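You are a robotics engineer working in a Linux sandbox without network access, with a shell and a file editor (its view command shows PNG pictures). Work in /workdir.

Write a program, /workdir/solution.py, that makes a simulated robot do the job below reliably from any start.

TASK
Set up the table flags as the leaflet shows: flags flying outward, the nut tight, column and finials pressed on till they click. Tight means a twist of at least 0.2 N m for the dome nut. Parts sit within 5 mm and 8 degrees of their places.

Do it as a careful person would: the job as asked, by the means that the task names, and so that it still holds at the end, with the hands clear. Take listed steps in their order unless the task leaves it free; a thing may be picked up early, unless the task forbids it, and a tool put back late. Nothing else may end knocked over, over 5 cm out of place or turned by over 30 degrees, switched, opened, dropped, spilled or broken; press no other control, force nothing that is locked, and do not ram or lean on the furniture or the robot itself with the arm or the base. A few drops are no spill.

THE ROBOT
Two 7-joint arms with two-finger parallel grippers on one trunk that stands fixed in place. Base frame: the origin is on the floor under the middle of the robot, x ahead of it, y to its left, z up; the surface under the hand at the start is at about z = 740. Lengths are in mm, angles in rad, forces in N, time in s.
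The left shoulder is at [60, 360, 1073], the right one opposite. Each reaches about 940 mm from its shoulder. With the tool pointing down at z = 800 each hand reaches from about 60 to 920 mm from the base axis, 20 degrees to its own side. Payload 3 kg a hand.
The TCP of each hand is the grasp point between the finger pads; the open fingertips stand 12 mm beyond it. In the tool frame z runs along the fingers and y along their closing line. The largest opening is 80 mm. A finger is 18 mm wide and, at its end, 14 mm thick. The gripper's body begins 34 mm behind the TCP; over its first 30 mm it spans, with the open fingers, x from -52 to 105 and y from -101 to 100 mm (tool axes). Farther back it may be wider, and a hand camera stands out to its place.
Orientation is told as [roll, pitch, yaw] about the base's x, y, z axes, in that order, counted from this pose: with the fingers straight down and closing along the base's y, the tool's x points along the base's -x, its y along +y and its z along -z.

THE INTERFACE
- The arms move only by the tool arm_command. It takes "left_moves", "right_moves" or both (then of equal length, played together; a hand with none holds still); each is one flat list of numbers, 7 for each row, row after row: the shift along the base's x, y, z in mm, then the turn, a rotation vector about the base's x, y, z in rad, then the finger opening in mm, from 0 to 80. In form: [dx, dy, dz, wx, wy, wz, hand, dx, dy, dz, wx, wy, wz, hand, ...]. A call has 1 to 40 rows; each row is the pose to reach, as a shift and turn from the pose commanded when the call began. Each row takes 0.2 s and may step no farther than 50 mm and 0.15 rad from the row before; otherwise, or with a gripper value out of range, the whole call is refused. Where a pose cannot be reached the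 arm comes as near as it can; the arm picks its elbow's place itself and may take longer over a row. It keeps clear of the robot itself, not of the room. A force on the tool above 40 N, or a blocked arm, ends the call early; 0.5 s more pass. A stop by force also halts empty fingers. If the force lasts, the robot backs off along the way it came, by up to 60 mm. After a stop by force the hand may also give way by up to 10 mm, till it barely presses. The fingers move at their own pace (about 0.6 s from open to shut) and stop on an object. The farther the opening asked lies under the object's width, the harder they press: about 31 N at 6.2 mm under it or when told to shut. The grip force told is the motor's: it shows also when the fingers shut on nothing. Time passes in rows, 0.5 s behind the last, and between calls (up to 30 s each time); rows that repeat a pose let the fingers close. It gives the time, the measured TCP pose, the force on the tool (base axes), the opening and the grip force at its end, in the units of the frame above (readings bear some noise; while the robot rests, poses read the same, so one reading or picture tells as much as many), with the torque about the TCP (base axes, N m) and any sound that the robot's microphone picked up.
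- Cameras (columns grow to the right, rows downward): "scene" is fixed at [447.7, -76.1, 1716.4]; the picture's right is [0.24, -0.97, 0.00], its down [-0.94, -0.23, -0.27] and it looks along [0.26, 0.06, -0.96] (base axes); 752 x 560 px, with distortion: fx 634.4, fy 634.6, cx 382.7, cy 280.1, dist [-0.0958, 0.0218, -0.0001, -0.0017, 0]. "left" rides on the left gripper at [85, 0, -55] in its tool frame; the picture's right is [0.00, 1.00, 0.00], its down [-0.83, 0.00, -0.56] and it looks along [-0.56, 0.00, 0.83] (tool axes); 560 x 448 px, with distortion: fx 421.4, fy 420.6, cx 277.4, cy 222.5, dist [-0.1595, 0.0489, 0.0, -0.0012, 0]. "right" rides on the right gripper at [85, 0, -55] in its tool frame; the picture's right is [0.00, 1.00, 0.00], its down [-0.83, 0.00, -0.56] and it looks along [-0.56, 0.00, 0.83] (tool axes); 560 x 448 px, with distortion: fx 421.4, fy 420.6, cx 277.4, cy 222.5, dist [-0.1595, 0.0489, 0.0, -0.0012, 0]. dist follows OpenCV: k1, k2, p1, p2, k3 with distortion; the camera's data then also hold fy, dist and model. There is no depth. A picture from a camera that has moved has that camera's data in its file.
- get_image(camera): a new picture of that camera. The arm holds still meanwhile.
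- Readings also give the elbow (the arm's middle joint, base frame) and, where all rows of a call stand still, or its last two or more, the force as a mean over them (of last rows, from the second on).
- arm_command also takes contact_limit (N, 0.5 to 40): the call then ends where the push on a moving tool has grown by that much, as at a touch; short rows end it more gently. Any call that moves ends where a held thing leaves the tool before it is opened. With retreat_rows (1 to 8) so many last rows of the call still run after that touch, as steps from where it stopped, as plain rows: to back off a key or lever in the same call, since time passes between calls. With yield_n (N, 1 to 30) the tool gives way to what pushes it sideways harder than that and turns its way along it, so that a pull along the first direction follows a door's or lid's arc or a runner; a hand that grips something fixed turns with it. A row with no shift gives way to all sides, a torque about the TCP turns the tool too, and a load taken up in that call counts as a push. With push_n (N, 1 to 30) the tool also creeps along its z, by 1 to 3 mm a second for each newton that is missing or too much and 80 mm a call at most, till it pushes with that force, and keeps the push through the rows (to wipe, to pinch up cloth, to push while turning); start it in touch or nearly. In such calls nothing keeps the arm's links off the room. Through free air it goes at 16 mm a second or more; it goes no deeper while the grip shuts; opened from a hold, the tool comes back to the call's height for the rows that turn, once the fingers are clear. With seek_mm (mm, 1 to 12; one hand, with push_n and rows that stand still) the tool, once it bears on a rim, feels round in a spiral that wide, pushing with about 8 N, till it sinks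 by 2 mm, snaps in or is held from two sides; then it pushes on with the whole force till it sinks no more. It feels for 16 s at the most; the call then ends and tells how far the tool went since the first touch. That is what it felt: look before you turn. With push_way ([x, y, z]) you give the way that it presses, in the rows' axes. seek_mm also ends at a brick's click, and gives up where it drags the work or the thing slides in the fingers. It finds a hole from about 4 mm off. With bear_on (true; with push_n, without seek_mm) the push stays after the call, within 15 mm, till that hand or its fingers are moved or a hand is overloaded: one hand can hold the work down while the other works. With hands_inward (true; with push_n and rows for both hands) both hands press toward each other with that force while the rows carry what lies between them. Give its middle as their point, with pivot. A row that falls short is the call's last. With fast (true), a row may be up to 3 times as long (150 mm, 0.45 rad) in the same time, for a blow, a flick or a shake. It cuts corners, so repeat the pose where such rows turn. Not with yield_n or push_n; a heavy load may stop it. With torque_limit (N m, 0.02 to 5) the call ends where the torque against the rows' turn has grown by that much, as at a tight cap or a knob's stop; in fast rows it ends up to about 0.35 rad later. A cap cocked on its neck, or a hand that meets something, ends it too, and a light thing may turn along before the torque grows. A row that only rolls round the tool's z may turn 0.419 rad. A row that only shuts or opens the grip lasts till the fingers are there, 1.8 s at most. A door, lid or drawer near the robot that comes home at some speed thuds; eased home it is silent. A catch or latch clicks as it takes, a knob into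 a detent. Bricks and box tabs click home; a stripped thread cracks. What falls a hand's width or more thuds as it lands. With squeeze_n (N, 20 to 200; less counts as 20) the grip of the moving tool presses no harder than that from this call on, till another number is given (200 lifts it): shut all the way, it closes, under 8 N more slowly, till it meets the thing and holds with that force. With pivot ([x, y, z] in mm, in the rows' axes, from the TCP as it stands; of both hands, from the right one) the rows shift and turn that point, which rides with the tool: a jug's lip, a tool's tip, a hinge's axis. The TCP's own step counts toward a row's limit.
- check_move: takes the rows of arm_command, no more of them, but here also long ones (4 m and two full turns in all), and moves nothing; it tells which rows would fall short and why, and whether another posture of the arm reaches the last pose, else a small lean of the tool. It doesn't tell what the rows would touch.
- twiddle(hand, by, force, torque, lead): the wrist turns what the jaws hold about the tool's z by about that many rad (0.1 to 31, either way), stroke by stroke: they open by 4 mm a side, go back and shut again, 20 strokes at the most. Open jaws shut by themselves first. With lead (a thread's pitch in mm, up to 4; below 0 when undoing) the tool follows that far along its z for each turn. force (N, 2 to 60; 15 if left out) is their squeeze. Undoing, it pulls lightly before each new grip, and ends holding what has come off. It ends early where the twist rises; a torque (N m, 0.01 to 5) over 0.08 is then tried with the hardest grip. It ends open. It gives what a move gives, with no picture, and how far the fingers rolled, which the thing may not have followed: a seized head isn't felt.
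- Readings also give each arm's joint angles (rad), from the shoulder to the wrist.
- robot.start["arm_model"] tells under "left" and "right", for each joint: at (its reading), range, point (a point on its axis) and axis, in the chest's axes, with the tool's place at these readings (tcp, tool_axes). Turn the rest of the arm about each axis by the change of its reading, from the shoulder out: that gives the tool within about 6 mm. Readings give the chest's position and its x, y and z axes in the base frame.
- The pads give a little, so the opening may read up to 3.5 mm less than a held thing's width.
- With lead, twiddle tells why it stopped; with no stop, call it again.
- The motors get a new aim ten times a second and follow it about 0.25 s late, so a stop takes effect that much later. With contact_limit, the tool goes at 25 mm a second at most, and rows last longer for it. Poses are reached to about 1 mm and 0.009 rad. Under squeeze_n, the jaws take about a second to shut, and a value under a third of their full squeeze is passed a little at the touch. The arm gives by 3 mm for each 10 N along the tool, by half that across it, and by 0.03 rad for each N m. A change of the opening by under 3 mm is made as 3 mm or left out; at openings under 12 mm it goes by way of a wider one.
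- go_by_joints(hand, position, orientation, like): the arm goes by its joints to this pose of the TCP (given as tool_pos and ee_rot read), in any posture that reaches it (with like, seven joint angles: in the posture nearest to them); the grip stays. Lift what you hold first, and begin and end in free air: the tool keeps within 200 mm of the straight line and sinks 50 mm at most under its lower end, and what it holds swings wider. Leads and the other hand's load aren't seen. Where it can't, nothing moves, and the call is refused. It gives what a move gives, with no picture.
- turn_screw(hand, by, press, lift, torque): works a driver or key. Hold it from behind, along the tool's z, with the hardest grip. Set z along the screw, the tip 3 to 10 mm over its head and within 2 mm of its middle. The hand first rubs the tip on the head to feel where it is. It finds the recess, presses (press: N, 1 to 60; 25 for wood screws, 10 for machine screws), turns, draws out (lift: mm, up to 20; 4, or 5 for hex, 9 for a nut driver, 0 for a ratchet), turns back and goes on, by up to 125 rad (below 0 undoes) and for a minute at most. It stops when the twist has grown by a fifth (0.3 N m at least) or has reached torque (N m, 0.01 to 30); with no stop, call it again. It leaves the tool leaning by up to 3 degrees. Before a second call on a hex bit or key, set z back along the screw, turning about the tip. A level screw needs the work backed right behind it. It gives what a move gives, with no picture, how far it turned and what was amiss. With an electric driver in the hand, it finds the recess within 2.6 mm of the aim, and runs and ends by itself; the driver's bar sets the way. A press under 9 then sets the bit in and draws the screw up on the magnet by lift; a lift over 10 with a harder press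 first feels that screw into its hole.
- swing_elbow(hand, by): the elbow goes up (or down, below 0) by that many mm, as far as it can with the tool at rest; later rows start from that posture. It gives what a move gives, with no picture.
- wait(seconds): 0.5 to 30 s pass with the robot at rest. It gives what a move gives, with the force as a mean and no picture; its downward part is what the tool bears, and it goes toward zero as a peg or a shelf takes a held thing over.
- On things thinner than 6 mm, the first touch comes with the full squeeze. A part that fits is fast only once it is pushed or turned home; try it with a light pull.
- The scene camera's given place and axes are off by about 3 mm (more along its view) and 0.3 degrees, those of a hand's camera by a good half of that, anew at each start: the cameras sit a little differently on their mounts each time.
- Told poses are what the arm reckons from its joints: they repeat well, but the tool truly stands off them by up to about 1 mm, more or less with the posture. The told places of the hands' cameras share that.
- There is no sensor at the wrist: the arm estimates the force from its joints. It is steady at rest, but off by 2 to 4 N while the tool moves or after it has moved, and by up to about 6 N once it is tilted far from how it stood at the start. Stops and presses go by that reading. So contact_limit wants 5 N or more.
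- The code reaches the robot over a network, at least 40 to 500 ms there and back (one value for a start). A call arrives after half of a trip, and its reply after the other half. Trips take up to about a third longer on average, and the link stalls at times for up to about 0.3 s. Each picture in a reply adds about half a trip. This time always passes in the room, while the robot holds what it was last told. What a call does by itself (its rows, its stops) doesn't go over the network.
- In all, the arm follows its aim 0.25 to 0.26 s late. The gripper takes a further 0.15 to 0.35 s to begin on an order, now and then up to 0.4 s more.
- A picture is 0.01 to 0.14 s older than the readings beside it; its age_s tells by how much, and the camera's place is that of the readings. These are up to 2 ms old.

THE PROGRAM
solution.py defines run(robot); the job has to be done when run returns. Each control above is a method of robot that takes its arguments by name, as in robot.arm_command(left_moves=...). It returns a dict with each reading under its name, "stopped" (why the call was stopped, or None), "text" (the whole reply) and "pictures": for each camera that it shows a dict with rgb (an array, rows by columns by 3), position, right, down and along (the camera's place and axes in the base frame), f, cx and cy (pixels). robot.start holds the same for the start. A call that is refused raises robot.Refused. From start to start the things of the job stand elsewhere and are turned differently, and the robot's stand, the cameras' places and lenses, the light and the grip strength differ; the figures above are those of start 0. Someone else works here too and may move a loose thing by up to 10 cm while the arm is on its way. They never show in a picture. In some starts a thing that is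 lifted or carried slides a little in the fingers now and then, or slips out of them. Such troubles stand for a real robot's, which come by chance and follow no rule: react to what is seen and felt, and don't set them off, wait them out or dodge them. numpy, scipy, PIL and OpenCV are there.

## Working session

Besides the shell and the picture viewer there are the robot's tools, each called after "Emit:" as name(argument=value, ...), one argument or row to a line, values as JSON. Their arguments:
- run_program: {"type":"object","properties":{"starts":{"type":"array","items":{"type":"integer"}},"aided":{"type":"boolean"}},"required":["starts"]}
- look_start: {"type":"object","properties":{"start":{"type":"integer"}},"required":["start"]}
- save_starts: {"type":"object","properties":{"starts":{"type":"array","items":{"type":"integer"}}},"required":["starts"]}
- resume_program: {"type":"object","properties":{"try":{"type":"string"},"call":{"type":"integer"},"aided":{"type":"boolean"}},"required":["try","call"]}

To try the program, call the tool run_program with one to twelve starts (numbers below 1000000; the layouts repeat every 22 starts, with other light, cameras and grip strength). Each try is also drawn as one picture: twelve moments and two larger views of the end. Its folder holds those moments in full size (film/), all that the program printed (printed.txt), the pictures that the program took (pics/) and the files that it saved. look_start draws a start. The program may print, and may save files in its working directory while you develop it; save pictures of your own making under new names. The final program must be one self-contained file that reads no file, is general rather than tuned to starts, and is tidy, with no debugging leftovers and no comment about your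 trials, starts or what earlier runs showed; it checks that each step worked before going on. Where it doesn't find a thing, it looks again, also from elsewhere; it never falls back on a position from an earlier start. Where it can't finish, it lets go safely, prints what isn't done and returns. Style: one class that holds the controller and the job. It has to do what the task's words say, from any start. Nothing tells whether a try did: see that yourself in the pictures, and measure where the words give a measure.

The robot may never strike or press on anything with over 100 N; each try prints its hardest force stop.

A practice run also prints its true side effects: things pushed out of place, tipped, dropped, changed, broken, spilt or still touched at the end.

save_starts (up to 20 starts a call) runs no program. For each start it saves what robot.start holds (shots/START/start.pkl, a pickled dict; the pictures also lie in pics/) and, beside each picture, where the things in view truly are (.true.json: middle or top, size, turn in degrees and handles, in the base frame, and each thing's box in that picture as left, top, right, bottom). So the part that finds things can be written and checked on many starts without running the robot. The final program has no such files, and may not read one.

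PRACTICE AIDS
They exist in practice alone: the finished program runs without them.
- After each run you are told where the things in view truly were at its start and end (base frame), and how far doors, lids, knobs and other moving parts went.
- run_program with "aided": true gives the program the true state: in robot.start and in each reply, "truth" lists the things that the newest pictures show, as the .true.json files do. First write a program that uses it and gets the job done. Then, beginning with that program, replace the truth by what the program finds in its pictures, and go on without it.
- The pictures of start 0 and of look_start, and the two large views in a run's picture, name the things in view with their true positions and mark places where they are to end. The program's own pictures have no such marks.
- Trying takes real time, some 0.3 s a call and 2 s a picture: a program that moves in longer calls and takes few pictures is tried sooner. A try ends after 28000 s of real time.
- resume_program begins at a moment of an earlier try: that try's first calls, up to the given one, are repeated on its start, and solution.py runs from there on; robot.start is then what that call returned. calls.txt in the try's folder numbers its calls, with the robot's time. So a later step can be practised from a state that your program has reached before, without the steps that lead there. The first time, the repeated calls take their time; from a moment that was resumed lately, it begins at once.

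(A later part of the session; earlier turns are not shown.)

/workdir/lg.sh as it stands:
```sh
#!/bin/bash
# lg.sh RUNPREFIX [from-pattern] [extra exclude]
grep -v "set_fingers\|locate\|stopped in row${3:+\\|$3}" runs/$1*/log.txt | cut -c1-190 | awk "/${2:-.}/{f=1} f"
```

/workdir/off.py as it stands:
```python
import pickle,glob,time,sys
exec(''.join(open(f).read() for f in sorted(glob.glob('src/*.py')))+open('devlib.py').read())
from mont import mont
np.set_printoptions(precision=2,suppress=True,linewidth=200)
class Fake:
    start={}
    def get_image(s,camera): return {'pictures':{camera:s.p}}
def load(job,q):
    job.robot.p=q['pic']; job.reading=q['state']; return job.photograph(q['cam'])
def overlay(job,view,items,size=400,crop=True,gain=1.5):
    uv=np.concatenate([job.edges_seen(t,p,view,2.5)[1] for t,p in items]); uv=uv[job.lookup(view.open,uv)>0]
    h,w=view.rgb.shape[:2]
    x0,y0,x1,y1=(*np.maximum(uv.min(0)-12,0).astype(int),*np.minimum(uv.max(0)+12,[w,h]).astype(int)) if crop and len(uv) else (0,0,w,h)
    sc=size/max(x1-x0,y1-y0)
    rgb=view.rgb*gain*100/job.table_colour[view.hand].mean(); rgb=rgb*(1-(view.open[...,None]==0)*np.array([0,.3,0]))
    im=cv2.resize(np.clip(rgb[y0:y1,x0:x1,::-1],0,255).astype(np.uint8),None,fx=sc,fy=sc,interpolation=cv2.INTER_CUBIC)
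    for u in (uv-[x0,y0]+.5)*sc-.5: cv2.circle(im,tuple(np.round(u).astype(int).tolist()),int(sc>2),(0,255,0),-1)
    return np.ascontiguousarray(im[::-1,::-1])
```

Emit:
run_program(
  starts=[110,114,115,116,117,118,122,123,124,125,126,127],
  aided=true,
)

```text
start 110: the program ran to its end; ended at 883 s after 386 calls; force stops 0; side effects: none; picture: runs/028_start110/film.png
truly, at the start (base frame, mm): flag stand base middle [743.0, -61.0, 756.0], turned -142.0 degrees; two socket yoke middle [632.0, -236.0, 760.0], turned -66.0 degrees; flag pole middle [808.0, 89.0, 847.0], turned -101.0 degrees; blue flag middle [764.0, 150.0, 789.0], turned 79.0 degrees; flag pole middle [822.0, -203.0, 847.0], turned -85.0 degrees; red flag middle [772.0, -256.0, 789.0], turned -85.0 degrees; welcome sign middle [717.0, 154.0, 770.0], turned -101.0 degrees; square column middle [526.0, 90.0, 773.0], turned 148.0 degrees; dome nut middle [621.0, 159.0, 750.0], turned 22.0 degrees; spear finial middle [634.0, 97.0, 755.0], turned -100.0 degrees; spear finial middle [571.0, -263.0, 755.0], turned 167.0 degrees; flag holder middle [768.0, 144.0, 763.0], turned -101.0 degrees; grooved post middle [775.0, 481.0, 834.0], turned -90.0 degrees; thumb nut middle [655.0, 480.0, 748.0], turned 180.0 degrees
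truly, at the end (base frame, mm): flag stand base middle [710.0, -74.0, 756.0], turned -91.0 degrees; two socket yoke middle [722.0, -74.0, 824.0], turned 89.0 degrees; flag pole middle [724.0, -8.0, 902.0], turned -75.0 degrees; blue flag middle [725.0, 54.0, 930.0], turned 89.0 degrees; flag pole middle [722.0, -139.0, 902.0], turned -106.0 degrees; red flag middle [721.0, -202.0, 930.0], turned -91.0 degrees; welcome sign middle [676.0, -74.0, 776.0], turned -91.0 degrees; square column middle [722.0, -74.0, 791.0], turned 89.0 degrees; dome nut middle [722.0, -74.0, 825.0], turned 113.0 degrees; spear finial middle [724.0, 14.0, 998.0], turned -133.0 degrees; spear finial middle [721.0, -161.0, 998.0], turned -116.0 degrees
The table flags are set up.

start 114: the program ran to its end; ended at 810 s after 394 calls; force stops 0; side effects: none; picture: runs/028_start114/film.png
truly, at the start (base frame, mm): flag stand base middle [796.0, 69.0, 756.0], turned -169.0 degrees; two socket yoke middle [610.0, 0.0, 760.0], turned 92.0 degrees; flag pole middle [793.0, 288.0, 847.0], turned -61.0 degrees; blue flag middle [721.0, 307.0, 789.0], turned 119.0 degrees; flag pole middle [831.0, -113.0, 847.0], turned -118.0 degrees; red flag middle [761.0, -130.0, 789.0], turned -118.0 degrees; welcome sign middle [682.0, 280.0, 770.0], turned -61.0 degrees; square column middle [580.0, 232.0, 773.0], turned 140.0 degrees; dome nut middle [592.0, -89.0, 750.0], turned 91.0 degrees; spear finial middle [609.0, 93.0, 755.0], turned 85.0 degrees; spear finial middle [515.0, 58.0, 755.0], turned 119.0 degrees; flag holder middle [768.0, -128.0, 763.0], turned -118.0 degrees; flag holder middle [727.0, 305.0, 763.0], turned -61.0 degrees
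truly, at the end (base frame, mm): flag stand base middle [710.0, 89.0, 756.0], turned -106.0 degrees; two socket yoke middle [722.0, 85.0, 824.0], turned 74.0 degrees; flag pole middle [739.0, 148.0, 902.0], turned -76.0 degrees; blue flag middle [757.0, 208.0, 930.0], turned 73.0 degrees; flag pole middle [704.0, 22.0, 902.0], turned -123.0 degrees; red flag middle [688.0, -38.0, 930.0], turned -105.0 degrees; welcome sign middle [677.0, 98.0, 776.0], turned -106.0 degrees; square column middle [722.0, 85.0, 791.0], turned 164.0 degrees; dome nut middle [722.0, 85.0, 825.0], turned 66.0 degrees; spear finial middle [745.0, 169.0, 998.0], turned 33.0 degrees; spear finial middle [698.0, 1.0, 998.0], turned 134.0 degrees
the nut is not where it was
The table flags are set up.

start 115: the program ran to its end; ended at 992 s after 444 calls; force stops 0; side effects: none; picture: runs/028_start115/film.png
truly, at the start (base frame, mm): flag stand base middle [776.0, -31.0, 756.0], turned -180.0 degrees; two socket yoke middle [590.0, 121.0, 760.0], turned 112.0 degrees; flag pole middle [798.0, 145.0, 847.0], turned -87.0 degrees; blue flag middle [741.0, 194.0, 789.0], turned 93.0 degrees; flag pole middle [797.0, -208.0, 847.0], turned -77.0 degrees; red flag middle [755.0, -267.0, 789.0], turned -77.0 degrees; welcome sign middle [694.0, 187.0, 770.0], turned -87.0 degrees; square column middle [893.0, 91.0, 773.0], turned 139.0 degrees; dome nut middle [603.0, -136.0, 750.0], turned 81.0 degrees; spear finial middle [899.0, 149.0, 755.0], turned 69.0 degrees; spear finial middle [541.0, -108.0, 755.0], turned 7.0 degrees; flag holder middle [746.0, 190.0, 763.0], turned -87.0 degrees; flag holder middle [759.0, -261.0, 763.0], turned -77.0 degrees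; grooved post middle [775.0, 481.0, 834.0], turned -90.0 degrees
truly, at the end (base frame, mm): flag stand base middle [690.0, -55.0, 756.0], turned -76.0 degrees; two socket yoke middle [702.0, -52.0, 824.0], turned 104.0 degrees; flag pole middle [686.0, 12.0, 902.0], turned -77.0 degrees; blue flag middle [671.0, 72.0, 930.0], turned 104.0 degrees; flag pole middle [718.0, -116.0, 902.0], turned -76.0 degrees; red flag middle [733.0, -176.0, 930.0], turned -76.0 degrees; welcome sign middle [657.0, -62.0, 776.0], turned -76.0 degrees; square column middle [702.0, -52.0, 791.0], turned -76.0 degrees; dome nut middle [702.0, -52.0, 825.0], turned 147.0 degrees; spear finial middle [681.0, 33.0, 998.0], turned 32.0 degrees; spear finial middle [723.0, -137.0, 998.0], turned -83.0 degrees
The table flags are set up.

start 116: the program ran to its end; ended at 740 s after 365 calls; force stops 0; side effects: none; picture: runs/028_start116/film.png
truly, at the start (base frame, mm): flag stand base middle [756.0, 25.0, 756.0], turned -98.0 degrees; two socket yoke middle [613.0, 41.0, 760.0], turned -44.0 degrees; flag pole middle [779.0, 203.0, 847.0], turned -108.0 degrees; blue flag middle [744.0, 269.0, 789.0], turned 72.0 degrees; flag pole middle [699.0, -145.0, 847.0], turned -104.0 degrees; red flag middle [635.0, -178.0, 789.0], turned -104.0 degrees; welcome sign middle [698.0, 279.0, 770.0], turned -108.0 degrees; square column middle [545.0, 246.0, 773.0], turned 83.0 degrees; dome nut middle [594.0, 186.0, 750.0], turned -64.0 degrees; spear finial middle [596.0, 119.0, 755.0], turned 41.0 degrees; spear finial middle [585.0, 239.0, 755.0], turned -171.0 degrees; flag holder middle [641.0, -175.0, 763.0], turned -104.0 degrees
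truly, at the end (base frame, mm): flag stand base middle [729.0, 24.0, 756.0], turned -94.0 degrees; two socket yoke middle [741.0, 23.0, 824.0], turned -94.0 degrees; flag pole middle [745.0, 88.0, 902.0], turned -110.0 degrees; blue flag middle [750.0, 150.0, 930.0], turned 85.0 degrees; flag pole middle [737.0, -43.0, 902.0], turned -94.0 degrees; red flag middle [733.0, -105.0, 930.0], turned -93.0 degrees; welcome sign middle [695.0, 26.0, 776.0], turned -94.0 degrees; square column middle [741.0, 23.0, 791.0], turned 86.0 degrees; dome nut middle [741.0, 23.0, 825.0], turned -105.0 degrees; spear finial middle [735.0, -65.0, 998.0], turned 66.0 degrees; spear finial middle [746.0, 110.0, 998.0], turned 137.0 degrees
The table flags are set up.

start 117: the program ran to its end; ended at 1262 s after 364 calls; force stops 0; side effects: none; picture: runs/028_start117/film.png
truly, at the start (base frame, mm): flag stand base middle [727.0, 16.0, 756.0], turned -90.0 degrees; two socket yoke middle [587.0, 58.0, 760.0], turned -30.0 degrees; flag pole middle [769.0, 209.0, 847.0], turned -97.0 degrees; blue flag middle [721.0, 267.0, 789.0], turned 83.0 degrees; flag pole middle [823.0, -144.0, 847.0], turned -73.0 degrees; red flag middle [785.0, -205.0, 789.0], turned -73.0 degrees; welcome sign middle [674.0, 268.0, 770.0], turned -97.0 degrees; square column middle [669.0, 379.0, 773.0], turned 56.0 degrees; dome nut middle [825.0, 45.0, 750.0], turned 99.0 degrees; spear finial middle [584.0, 151.0, 755.0], turned 6.0 degrees; spear finial middle [634.0, -254.0, 755.0], turned -140.0 degrees; flag holder middle [725.0, 262.0, 763.0], turned -97.0 degrees; grooved post middle [775.0, 581.0, 834.0], turned -90.0 degrees; flag holder middle [788.0,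 -199.0, 763.0], turned -73.0 degrees; thumb nut middle [655.0, 580.0, 748.0], turned 180.0 degrees; grooved post middle [775.0, 646.0, 834.0], turned -90.0 degrees
truly, at the end (base frame, mm): flag stand base middle [710.0, 13.0, 756.0], turned -90.0 degrees; two socket yoke middle [722.0, 12.0, 824.0], turned -90.0 degrees; flag pole middle [769.0, 209.0, 847.0], turned -97.0 degrees; blue flag middle [721.0, 267.0, 789.0], turned 83.0 degrees; flag pole middle [823.0, -144.0, 847.0], turned -73.0 degrees; red flag middle [785.0, -205.0, 789.0], turned -73.0 degrees; welcome sign middle [674.0, 268.0, 770.0], turned -97.0 degrees; square column middle [722.0, 13.0, 791.0], turned 0.0 degrees; dome nut middle [694.0, 8.0, 771.0], turned 126.0 degrees; spear finial middle [584.0, 151.0, 755.0], turned 6.0 degrees; spear finial middle [634.0, -254.0, 755.0], turned -140.0 degrees
the nut slipped out of the fingers
the nut is not where it was
the nut is not where it was
the fingers missed the nut
the nut is not where it was
no hand can move the nut
no hand can move the nut
no hand can move the nut
no hand can move the nut
no hand can move the nut
Not done: the nut is not fitted, the left pole is not fitted, the right pole is not fitted, the left flag is not fitted, the right flag is not fitted, the left finial is not fitted, the right finial is not fitted, the sign is not fitted, the nut is not tight

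start 118: the program ran to its end; ended at 575 s after 152 calls; force stops 0; side effects: none; picture: runs/028_start118/film.png
truly, at the start (base frame, mm): flag stand base middle [739.0, -9.0, 756.0], turned 163.0 degrees; two socket yoke middle [599.0, 182.0, 760.0], turned -13.0 degrees; flag pole middle [801.0, 168.0, 847.0], turned -102.0 degrees; blue flag middle [758.0, 230.0, 789.0], turned 78.0 degrees; flag pole middle [706.0, -183.0, 847.0], turned -52.0 degrees; red flag middle [692.0, -254.0, 789.0], turned -52.0 degrees; welcome sign middle [711.0, 235.0, 770.0], turned -102.0 degrees; square column middle [826.0, 105.0, 773.0], turned 125.0 degrees; dome nut middle [540.0, 7.0, 750.0], turned 148.0 degrees; spear finial middle [570.0, 121.0, 755.0], turned 75.0 degrees; spear finial middle [644.0, -118.0, 755.0], turned 49.0 degrees; flag holder middle [693.0, -247.0, 763.0], turned -52.0 degrees; flag holder middle [762.0, 224.0, 763.0], turned -102.0 degrees; thumb nut middle [655.0, 530.0, 748.0], turned 180.0 degrees; grooved post middle [775.0, 531.0, 834.0], turned -90.0 degrees
truly, at the end (base frame, mm): flag stand base middle [739.0, -9.0, 756.0], turned 163.0 degrees; two socket yoke middle [599.0, 182.0, 760.0], turned -13.0 degrees; flag pole middle [801.0, 168.0, 847.0], turned -102.0 degrees; blue flag middle [758.0, 230.0, 789.0], turned 78.0 degrees; flag pole middle [706.0, -183.0, 847.0], turned -52.0 degrees; red flag middle [692.0, -254.0, 789.0], turned -52.0 degrees; welcome sign middle [711.0, 235.0, 770.0], turned -102.0 degrees; square column middle [875.0, 128.0, 750.0], turned 66.0 degrees; dome nut middle [540.0, 7.0, 750.0], turned 148.0 degrees; spear finial middle [570.0, 121.0, 755.0], turned 75.0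 degrees; spear finial middle [644.0, -118.0, 755.0], turned 49.0 degrees
the fingers missed the column
the column is not where it was
no hand can move the column
no hand can move the column
no hand can move the column
no hand can move the column
no hand can move the column
Not done: the column is not fitted, the yoke is not fitted, the nut is not fitted, the left pole is not fitted, the right pole is not fitted, the left flag is not fitted, the right flag is not fitted, the left finial is not fitted, the right finial is not fitted, the sign is not fitted, the nut is not tight

start 122: the program ran to its end; ended at 788 s after 391 calls; force stops 0; side effects: none; picture: runs/028_start122/film.png
truly, at the start (base frame, mm): flag stand base middle [767.0, -35.0, 756.0], turned 30.0 degrees; two socket yoke middle [592.0, -105.0, 760.0], turned 160.0 degrees; flag pole middle [802.0, 128.0, 847.0], turned -99.0 degrees; blue flag middle [757.0, 189.0, 789.0], turned 81.0 degrees; flag pole middle [802.0, -226.0, 847.0], turned -73.0 degrees; red flag middle [764.0, -288.0, 789.0], turned -73.0 degrees; welcome sign middle [710.0, 192.0, 770.0], turned -99.0 degrees; square column middle [615.0, 111.0, 773.0], turned -152.0 degrees; dome nut middle [833.0, -155.0, 750.0], turned 101.0 degrees; spear finial middle [643.0, 15.0, 755.0], turned 178.0 degrees; spear finial middle [655.0, -186.0, 755.0], turned 15.0 degrees; flag holder middle [761.0, 183.0, 763.0], turned -99.0 degrees; flag holder middle [767.0, -282.0, 763.0], turned -73.0 degrees; grooved post middle [775.0, 481.0, 834.0], turned -90.0 degrees; thumb nut middle [655.0, 480.0, 748.0], turned 180.0 degrees; grooved post middle [775.0, 546.0, 834.0], turned -90.0 degrees
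truly, at the end (base frame, mm): flag stand base middle [710.0, -92.0, 756.0], turned -76.0 degrees; two socket yoke middle [722.0, -89.0, 824.0], turned -76.0 degrees; flag pole middle [707.0, -26.0, 902.0], turned -77.0 degrees; blue flag middle [692.0, 35.0, 930.0], turned 104.0 degrees; flag pole middle [738.0, -153.0, 902.0], turned -76.0 degrees; red flag middle [752.0, -214.0, 930.0], turned -77.0 degrees; welcome sign middle [677.0, -100.0, 776.0], turned -76.0 degrees; square column middle [722.0, -90.0, 791.0], turned -166.0 degrees; dome nut middle [722.0, -90.0, 825.0], turned 159.0 degrees; spear finial middle [702.0, -4.0, 998.0], turned -99.0 degrees; spear finial middle [743.0, -174.0, 998.0], turned -51.0 degrees
The table flags are set up.

start 123: the program ran to its end; ended at 1208 s after 436 calls; force stops 0; side effects: flag red on the floor; picture: runs/028_start123/film.png
truly, at the start (base frame, mm): flag stand base middle [746.0, 42.0, 756.0], turned 112.0 degrees; two socket yoke middle [566.0, 126.0, 760.0], turned -66.0 degrees; flag pole middle [794.0, 216.0, 847.0], turned -100.0 degrees; blue flag middle [749.0, 276.0, 789.0], turned 80.0 degrees; flag pole middle [816.0, -124.0, 847.0], turned -90.0 degrees; red flag middle [762.0, -171.0, 789.0], turned -90.0 degrees; welcome sign middle [702.0, 279.0, 770.0], turned -100.0 degrees; square column middle [604.0, 333.0, 773.0], turned -26.0 degrees; dome nut middle [862.0, 135.0, 750.0], turned -55.0 degrees; spear finial middle [639.0, 239.0, 755.0], turned -85.0 degrees; spear finial middle [618.0, -274.0, 755.0], turned -174.0 degrees; flag holder middle [767.0, -167.0, 763.0], turned -90.0 degrees; flag holder middle [753.0, 271.0, 763.0], turned -100.0 degrees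; thumb nut middle [655.0, 580.0, 748.0], turned 180.0 degrees
truly, at the end (base frame, mm): flag stand base middle [691.0, 51.0, 756.0], turned -106.0 degrees; two socket yoke middle [702.0, 48.0, 824.0], turned -103.0 degrees; flag pole middle [718.0, 112.0, 902.0], turned -107.0 degrees; blue flag middle [736.0, 171.0, 930.0], turned 73.0 degrees; flag pole middle [687.0, -16.0, 902.0], turned -102.0 degrees; red flag middle [522.0, -428.0, 4.0], turned 87.0 degrees; welcome sign middle [702.0, 279.0, 770.0], turned -100.0 degrees; square column middle [702.0, 48.0, 791.0], turned -106.0 degrees; dome nut middle [702.0, 48.0, 825.0], turned -160.0 degrees; spear finial middle [639.0, 239.0, 755.0], turned -85.0 degrees; spear finial middle [618.0, -274.0, 755.0], turned -174.0 degrees
the right flag slipped out of the fingers
the right flag does not stand where it was put
the right flag is not to be seen
the right flag is not to be seen
the right flag is not to be seen
the right flag is not to be seen
the right flag is not to be seen
Not done: the right flag is not fitted, the left finial is not fitted, the right finial is not fitted, the sign is not fitted

start 124: the program ran to its end; ended at 871 s after 414 calls; force stops 0; side effects: none; picture: runs/028_start124/film.png
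truly, at the start (base frame, mm): flag stand base middle [738.0, -10.0, 756.0], turned -90.0 degrees; two socket yoke middle [589.0, 23.0, 760.0], turned -80.0 degrees; flag pole middle [812.0, 155.0, 847.0], turned -111.0 degrees; blue flag middle [780.0, 224.0, 789.0], turned 69.0 degrees; flag pole middle [794.0, -195.0, 847.0], turned -94.0 degrees; red flag middle [736.0, -238.0, 789.0], turned -94.0 degrees; welcome sign middle [734.0, 236.0, 770.0], turned -111.0 degrees; square column middle [884.0, 10.0, 773.0], turned -92.0 degrees; dome nut middle [596.0, -274.0, 750.0], turned -102.0 degrees; spear finial middle [666.0, 90.0, 755.0], turned -90.0 degrees; spear finial middle [819.0, 23.0, 755.0], turned -14.0 degrees; flag holder middle [783.0, 217.0, 763.0], turned -111.0 degrees; flag holder middle [742.0, -234.0, 763.0], turned -94.0 degrees; thumb nut middle [655.0, 530.0, 748.0], turned 180.0 degrees
truly, at the end (base frame, mm): flag stand base middle [690.0, -28.0, 756.0], turned -90.0 degrees; two socket yoke middle [702.0, -27.0, 824.0], turned -90.0 degrees; flag pole middle [703.0, 38.0, 902.0], turned -91.0 degrees; blue flag middle [703.0, 101.0, 930.0], turned 90.0 degrees; flag pole middle [702.0, -93.0, 902.0], turned -90.0 degrees; red flag middle [703.0, -156.0, 930.0], turned -89.0 degrees; welcome sign middle [656.0, -27.0, 776.0], turned -90.0 degrees; square column middle [702.0, -27.0, 791.0], turned 90.0 degrees; dome nut middle [702.0, -27.0, 825.0], turned -32.0 degrees; spear finial middle [703.0, 60.0, 998.0], turned -151.0 degrees; spear finial middle [702.0, -115.0, 998.0], turned 94.0 degrees
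The table flags are set up.

start 125: the program ran to its end; ended at 432 s after 112 calls; force stops 0; side effects: none; picture: runs/028_start125/film.png
truly, at the start (base frame, mm): flag stand base middle [741.0, -51.0, 756.0], turned -97.0 degrees; two socket yoke middle [555.0, 163.0, 760.0], turned 85.0 degrees; flag pole middle [765.0, 164.0, 847.0], turned -62.0 degrees; blue flag middle [693.0, 185.0, 789.0], turned 118.0 degrees; flag pole middle [691.0, -240.0, 847.0], turned -81.0 degrees; red flag middle [644.0, -295.0, 789.0], turned -81.0 degrees; welcome sign middle [654.0, 159.0, 770.0], turned -62.0 degrees; square column middle [800.0, -180.0, 773.0], turned -16.0 degrees; dome nut middle [598.0, -176.0, 750.0], turned -85.0 degrees; spear finial middle [568.0, -108.0, 755.0], turned 67.0 degrees; spear finial middle [591.0, -28.0, 755.0], turned 4.0 degrees; flag holder middle [700.0, 183.0, 763.0], turned -62.0 degrees; flag holder middle [649.0, -289.0, 763.0], turned -81.0 degrees; grooved post middle [775.0, 481.0, 834.0], turned -90.0 degrees; grooved post middle [775.0, 546.0, 834.0], turned -90.0 degrees; peg holder middle [775.0, 515.0, 760.0], turned -90.0 degrees
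truly, at the end (base frame, mm): flag stand base middle [741.0, -51.0, 756.0], turned -97.0 degrees; two socket yoke middle [555.0, 163.0, 760.0], turned 85.0 degrees; flag pole middle [765.0, 164.0, 847.0], turned -62.0 degrees; blue flag middle [693.0, 185.0, 789.0], turned 118.0 degrees; flag pole middle [691.0, -240.0, 847.0], turned -81.0 degrees; red flag middle [644.0, -295.0, 789.0], turned -81.0 degrees; welcome sign middle [654.0, 159.0, 770.0], turned -62.0 degrees; square column middle [800.0, -180.0, 773.0], turned -16.0 degrees; dome nut middle [598.0, -176.0, 750.0], turned -85.0 degrees; spear finial middle [568.0, -108.0, 755.0], turned 67.0 degrees; spear finial middle [591.0, -28.0, 755.0], turned 4.0 degrees; flag holder middle [649.0, -289.0, 763.0], turned -81.0 degrees
the right pole is not to be seen
the right pole is not to be seen
the right pole is not to be seen
the right pole is not to be seen
the right pole is not to be seen
Not done: the column is not fitted, the yoke is not fitted, the nut is not fitted, the left pole is not fitted, the right pole is not fitted, the left flag is not fitted, the right flag is not fitted, the left finial is not fitted, the right finial is not fitted, the sign is not fitted, the nut is not tight

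start 126: the program ran to its end; ended at 1145 s after 473 calls; force stops 0; side effects: none; picture: runs/028_start126/film.png
truly, at the start (base frame, mm): flag stand base middle [765.0, 42.0, 756.0], turned -26.0 degrees; two socket yoke middle [601.0, 162.0, 760.0], turned 103.0 degrees; flag pole middle [832.0, 230.0, 847.0], turned -72.0 degrees; blue flag middle [764.0, 262.0, 789.0], turned 108.0 degrees; flag pole middle [774.0, -120.0, 847.0], turned -85.0 degrees; red flag middle [724.0, -172.0, 789.0], turned -85.0 degrees; welcome sign middle [721.0, 243.0, 770.0], turned -72.0 degrees; square column middle [546.0, 110.0, 773.0], turned 75.0 degrees; dome nut middle [559.0, -270.0, 750.0], turned -89.0 degrees; spear finial middle [742.0, 387.0, 755.0], turned -32.0 degrees; spear finial middle [863.0, -143.0, 755.0], turned -46.0 degrees; flag holder middle [729.0, -167.0, 763.0], turned -85.0 degrees; flag holder middle [770.0, 259.0, 763.0], turned -72.0 degrees
truly, at the end (base frame, mm): flag stand base middle [699.0, 1.0, 756.0], turned -83.0 degrees; two socket yoke middle [710.0, 2.0, 824.0], turned 97.0 degrees; flag pole middle [702.0, 67.0, 902.0], turned -52.0 degrees; blue flag middle [693.0, 129.0, 930.0], turned 98.0 degrees; flag pole middle [719.0, -63.0, 902.0], turned -78.0 degrees; red flag middle [726.0, -125.0, 930.0], turned -83.0 degrees; welcome sign middle [665.0, -3.0, 776.0], turned -83.0 degrees; square column middle [710.0, 2.0, 791.0], turned 7.0 degrees; dome nut middle [710.0, 2.0, 825.0], turned -5.0 degrees; spear finial middle [699.0, 89.0, 998.0], turned -178.0 degrees; spear finial middle [722.0, -84.0, 998.0], turned -172.0 degrees
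the right arm was stopped on its way
the right arm fell short
the right arm fell short
The table flags are set up.

start 127: the program ran to its end; ended at 956 s after 443 calls; force stops 0; side effects: none; picture: runs/028_start127/film.png
truly, at the start (base frame, mm): flag stand base middle [735.0, -72.0, 756.0], turned 166.0 degrees; two socket yoke middle [550.0, 94.0, 760.0], turned -65.0 degrees; flag pole middle [814.0, 134.0, 847.0], turned -75.0 degrees; blue flag middle [748.0, 169.0, 789.0], turned 105.0 degrees; flag pole middle [837.0, -276.0, 847.0], turned -108.0 degrees; red flag middle [770.0, -304.0, 789.0], turned -108.0 degrees; welcome sign middle [704.0, 152.0, 770.0], turned -75.0 degrees; square column middle [762.0, 46.0, 773.0], turned -151.0 degrees; dome nut middle [555.0, -272.0, 750.0], turned -9.0 degrees; spear finial middle [841.0, 32.0, 755.0], turned 28.0 degrees; spear finial middle [578.0, -178.0, 755.0], turned 46.0 degrees; flag holder middle [776.0, -301.0, 763.0], turned -108.0 degrees; flag holder middle [754.0, 166.0, 763.0], turned -75.0 degrees
truly, at the end (base frame, mm): flag stand base middle [691.0, -68.0, 756.0], turned -106.0 degrees; two socket yoke middle [702.0, -71.0, 824.0], turned -107.0 degrees; flag pole middle [721.0, -9.0, 902.0], turned -61.0 degrees; blue flag middle [740.0, 51.0, 930.0], turned 72.0 degrees; flag pole middle [684.0, -134.0, 902.0], turned -138.0 degrees; red flag middle [666.0, -194.0, 930.0], turned -107.0 degrees; welcome sign middle [659.0, -58.0, 776.0], turned -106.0 degrees; square column middle [702.0, -71.0, 791.0], turned 164.0 degrees; dome nut middle [702.0, -71.0, 825.0], turned 40.0 degrees; spear finial middle [727.0, 12.0, 998.0], turned 169.0 degrees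; spear finial middle [677.0, -155.0, 998.0], turned 122.0 degrees
the nut slipped out of the fingers
The table flags are set up.
```

```bash
cd /workdir && echo 118; ./lg.sh 028_start118 . | head -24; echo 117; ./lg.sh 028_start117 "install.nut" "refresh.yoke" | head -56
```

```text
118
[0 p0 t0] survey()
[0 p0 t0] sweep()
    [21 p8 t52] choose_site() -> [690.  -12.1 740. ]/-105 4.3s
[21 p8 t52] set_aside(column)
[21 p8 t52] pick(column, plan(left,19.5,tilt 20))
    [26 p9 t89] refresh(column, [rec]) -> True  column s=0.43 err [-0.1 -1.5 -0. ] -0.1
    [26 p9 t89] feel(left, [818.8  95.1 825.1]/-130, 10, 4) -> False  [0.8, -0.7, -0.1] 0.33 36.3 0.0 [818.9  95.4 825.7]
    [28 p10 t92] refresh(column, [rec,rec]) -> True  column s=0.43 err [-0.3 -1.5 -0. ] -0.0
    [28 p10 t92] feel(left, [823.  100.3 806.3]/-130, 10, 4) -> False  [1.5, -0.7, 1.4] 0.26 36.3 0.1 [823.3 100.1 806.8]
[30 p10 t96] let_go(left, 36, [814.1  89.2 848.6]/-130)
PRINT the fingers missed the column
[32 p10 t99] survey()
[32 p10 t99] sweep()
PRINT the column is not where it was
[53 p18 t152] views_of([875.7 127.6 749.8], 155.79, [column])
    [53 p18 t152] find_again(column, [rec,rec]) -> True 48.6s column s=0.64 err [ 0.7 -0.4 -0.2] -16.1
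[62 p20 t212] hold_out(column)
[62 p20 t212] set_aside(column)
PRINT no hand can move the column
[62 p20 t212] survey()
[62 p20 t212] sweep()
[83 p28 t296] hold_out(column)
[83 p28 t296] set_aside(column)
PRINT no hand can move the column
117
[239 p68 t797] install(nut)
[239 p68 t797] pick(nut, plan(left,4.4,tilt 0))
    [244 p69 t808] refresh(nut, [rec]) -> False 
PRINT the nut is not where it was
[245 p69 t809] survey()
[245 p69 t809] sweep()
[266 p77 t861] views_of([694.6  11.5 773.4], 136.36, [nut])
    [266 p77 t861] find_again(nut, [rec,rec]) -> True 25.0s nut s=0.53 err [ 3.7  0.2 -1.4] -0.2
[274 p79 t918] hold_out(nut)
[274 p79 t918] set_aside(nut)
PRINT no hand can move the nut
[274 p79 t918] survey()
[274 p79 t918] sweep()
[295 p87 t986] hold_out(nut)
[295 p87 t986] set_aside(nut)
PRINT no hand can move the nut
[295 p87 t986] survey()
[295 p87 t986] sweep()
[317 p95 t1068] hold_out(nut)
[317 p95 t1068] set_aside(nut)
PRINT no hand can move the nut
[317 p95 t1068] survey()
[317 p95 t1068] sweep()
[339 p103 t1151] hold_out(nut)
[339 p103 t1151] set_aside(nut)
PRINT no hand can move the nut
[339 p103 t1151] survey()
[339 p103 t1151] sweep()
[361 p111 t1229] hold_out(nut)
[361 p111 t1229] set_aside(nut)
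PRINT no hand can move the nut
PRINT Not done: the nut is not fitted, the left pole is not fitted, the right pole is not fitted, the left flag is not fitted, the right flag is not fitted, the left finial is not fitted, th
cpu 387.911384379
```

```bash
cd /workdir && echo 123; ./lg.sh 028_start123 "install.right flag" "refresh.[yl]\|refresh.right pole" | head -40; echo 126; grep -B6 -A1 "PRINT" runs/028_start126/log.txt | grep -v set_fingers | cut -c1-220; cat ov.py
```

```text
123
[264 p48 t552] install(right flag)
[264 p48 t552] pick(right flag, plan(right,8.0,tilt 10))
    [269 p49 t565] refresh(right flag, [rec]) -> True  right flag s=0.47 err [-2.9 -2.7  0.5] -0.9
    [269 p49 t565] feel(right, [ 758.5 -123.9  837.1]/-109, 10, 4) -> False  [1.2, 1.1, 1.4] 0.09 28.5 0.0 [ 757.8 -124.2  837.5]
    [271 p50 t568] refresh(right flag, [rec,rec]) -> True  right flag s=0.44 err [-3.  -2.9  0.5] -0.9
    [271 p50 t568] feel(right, [ 759.6 -120.8  817.4]/-109, 10, 4) -> False  [1.0, 2.1, 1.1] 0.19 28.5 0.1 [ 760.  -120.9  816.7]
    [273 p50 t572] feel(right, [ 760.  -120.8  862.9]/-109, 20, 3) -> False  [0.7, 0.6, -1.7] 0.06 10.9 38.8 [ 759.6 -120.8  862.4]
[274 p50 t576] insert(right, right flag, [ 0.  0. -0.]/-0)
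PRINT the right flag slipped out of the fingers
[275 p50 t578] survey()
[275 p50 t578] sweep()
[298 p58 t636] views_of([668.1 -97.9 753. ], 191.53, [right flag])
    [298 p58 t636] find_again(right flag, [rec,rec]) -> True 125.6s right flag s=0.78 err [-1.6 -1.1 -0.7] -0.4
[304 p60 t684] hold_out(right flag)
[304 p60 t684] set_aside(right flag)
[304 p60 t684] pick(right flag, plan(right,7.6,tilt 90))
    [308 p61 t725] refresh(right flag, [rec]) -> True  right flag s=0.80 err [-1.1 -0.6 -0.7] -0.4
    [308 p61 t725] feel(right, [ 640.4 -133.2  772.7]/-127, 10, 4) -> False  [2.4, 2.0, 0.7] 0.13 80.0 0.1 [ 640.8 -133.2  773.1]
    [310 p62 t728] refresh(right flag, [rec,rec]) -> True  right flag s=0.76 err [-1.4 -0.9 -0.7] -0.4
    [310 p62 t728] feel(right, [ 642.7 -130.4  753.1]/-127, 10, 4) -> False  [1.9, 0.5, 2.1] 0.12 79.6 0.0 [ 643.  -130.   753.5]
    [312 p62 t732] feel(right, [ 642.8 -130.5  799.5]/-128, 20, 3) -> False  [0.5, 0.6, -0.7] 0.05 73.7 39.1 [ 642.6 -130.5  799.3]
[313 p62 t736] put_down(right, right flag, [ 562.5 -109.9  745.8]/-90)
    [315 p62 t742] feel(right, [ 600.  -205.1  750.4]/-90, 10, 1.50) -> True  [1.2, 1.5, 0.5] 0.18 73.7 39.3 [ 599.8 -204.3  752. ]
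[316 p62 t749] let_go(right, 28, [ 599.8 -206.2  797. ]/-90)
    [319 p63 t752] refresh(right flag, [rec]) -> False  right flag s=-0.02 err [ -1.    1.1 -45.1] 0.0
PRINT the right flag does not stand where it was put
[319 p63 t752] survey()
[319 p63 t752] sweep()
   ! 333 ['heard: thud, thud, thud']
    [341 p71 t808] find_again(right flag, [rec,rec]) -> False 11.8s
PRINT the right flag is not to be seen
[341 p71 t808] survey()
[341 p71 t808] sweep()
    [363 p79 t894] find_again(right flag, [rec,rec]) -> False 11.2s
PRINT the right flag is not to be seen
[363 p79 t894] survey()
[363 p79 t894] sweep()
[385 p87 t981] views_of([ 440.5 -296.9  771.4], 191.53, [right flag])
    [385 p87 t981] find_again(right flag, [rec,rec]) -> False 38.7s
PRINT the right flag is not to be seen
126
    [226 p39 t507] refresh(right pole, [rec]) -> True  right pole s=0.52 err [ 1.4 -0.2 -0.7] 0.2
[226 p39 t507] set_aside(right finial)
[226 p39 t507] pick(right finial, plan(right,16.8,tilt 30))
   ! 230 ['the right forearm leant on something, up to 43 N', 'hardest press of base, trunk or arm so far: 42 N', 'stopped in row 17 (right hand): the arm was blocked (forearm on something outside); the commanded pose is
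PRINT the right arm was stopped on its way
[230 p39 t524] survey()
--
    [254 p47 t588] locate(right finial, [rec,rec]) -> True  right finial s=0.45 err [2.3 0.5 0.3] 0.0
[254 p47 t588] set_aside(right finial)
[254 p47 t588] pick(right finial, plan(right,15.7,tilt 28))
   ! 255 ['hardest press of base, trunk or arm so far: 42 N']
   ! 256 ['right hand out of reach, approached as far as the arm can: row 10 (row 10: joint 3, 7 at its end (1 is at the shoulder); short by 29.0 mm and 0.07 rad)', 'hardest press of base, trunk or arm so far: 42 N']
PRINT the right arm fell short
[256 p47 t618] survey()
--
    [280 p55 t681] locate(right finial, [rec,rec]) -> True  right finial s=0.48 err [2.2 0.4 0.3] -0.3
[280 p55 t681] set_aside(right finial)
[280 p55 t681] pick(right finial, plan(right,17.5,tilt 30))
   ! 281 ['hardest press of base, trunk or arm so far: 42 N']
   ! 282 ['right hand out of reach, approached as far as the arm can: row 12 (row 12: joint 3, 7 at its end (1 is at the shoulder); short by 21.0 mm and 0.035 rad)', 'the right forearm leant on something, up to 4 N', 'ha
PRINT the right arm fell short
[282 p55 t708] survey()
--
    [470 p96 t1130] refresh(left finial, [rec,rec]) -> True  left finial s=0.59 err [ 1.7 -0.4 -0.4] -0.5
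    [470 p96 t1130] refresh(right finial, [rec,rec]) -> True  right finial s=0.56 err [ 1.9 -0.4 -1. ] -0.2
    [470 p96 t1130] refresh(sign, [rec,rec]) -> True  sign s=0.72 err [ 1.5 -0.7 -0. ] 0.4
   ! 471 ['hardest press of base, trunk or arm so far: 42 N']
   ! 472 ['hardest press of base, trunk or arm so far: 42 N']
   ! 473 ['hardest press of base, trunk or arm so far: 42 N']
PRINT The table flags are set up.
cpu 163.70309054
from off import *
# usage: ov.py RUN ids [names] : overlays with the poses as they stood at the next picture
def setup(d):
    P=pickle.load(open(d+'/pics.pkl','rb')); f=Fake(); f.start=P[0]['state']; job=FlagStandJob(f)
    V=[load(job,q) for q in P[:8]]
    for h in HANDS: job.calibrate(h,[v for v in V if v.hand==h])
    return job,P,V
def at(job,P,i,nxt=1):
    q=P[i]; v=load(job,q); n=P[min(max(i+nxt,8),len(P)-1)]
    for k,t in job.things.items(): t.pose=(q if k in(q['held'],n['held']) else n)['poses'][k]
    return v
if __name__=='__main__':
    d=glob.glob('runs/'+sys.argv[1]+'*')[-1]; job,P,V=setup(d); ims=[]
    for x in eval(sys.argv[2]):
        i,names=(x,None) if isinstance(x,int) else (x[0],x[1:])
        v=at(job,P,i); im=overlay(job,v,[(t,t.pose) for t in job.known() if not names or t.name in names],int(sys.argv[4]),bool(names),1.3)
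        cv2.putText(im,f"{i} {P[i]['tag']}",(4,14),0,.5,(0,255,255)); ims.append(im)
    mont(ims,int(sys.argv[3]),'v/a.png')
```

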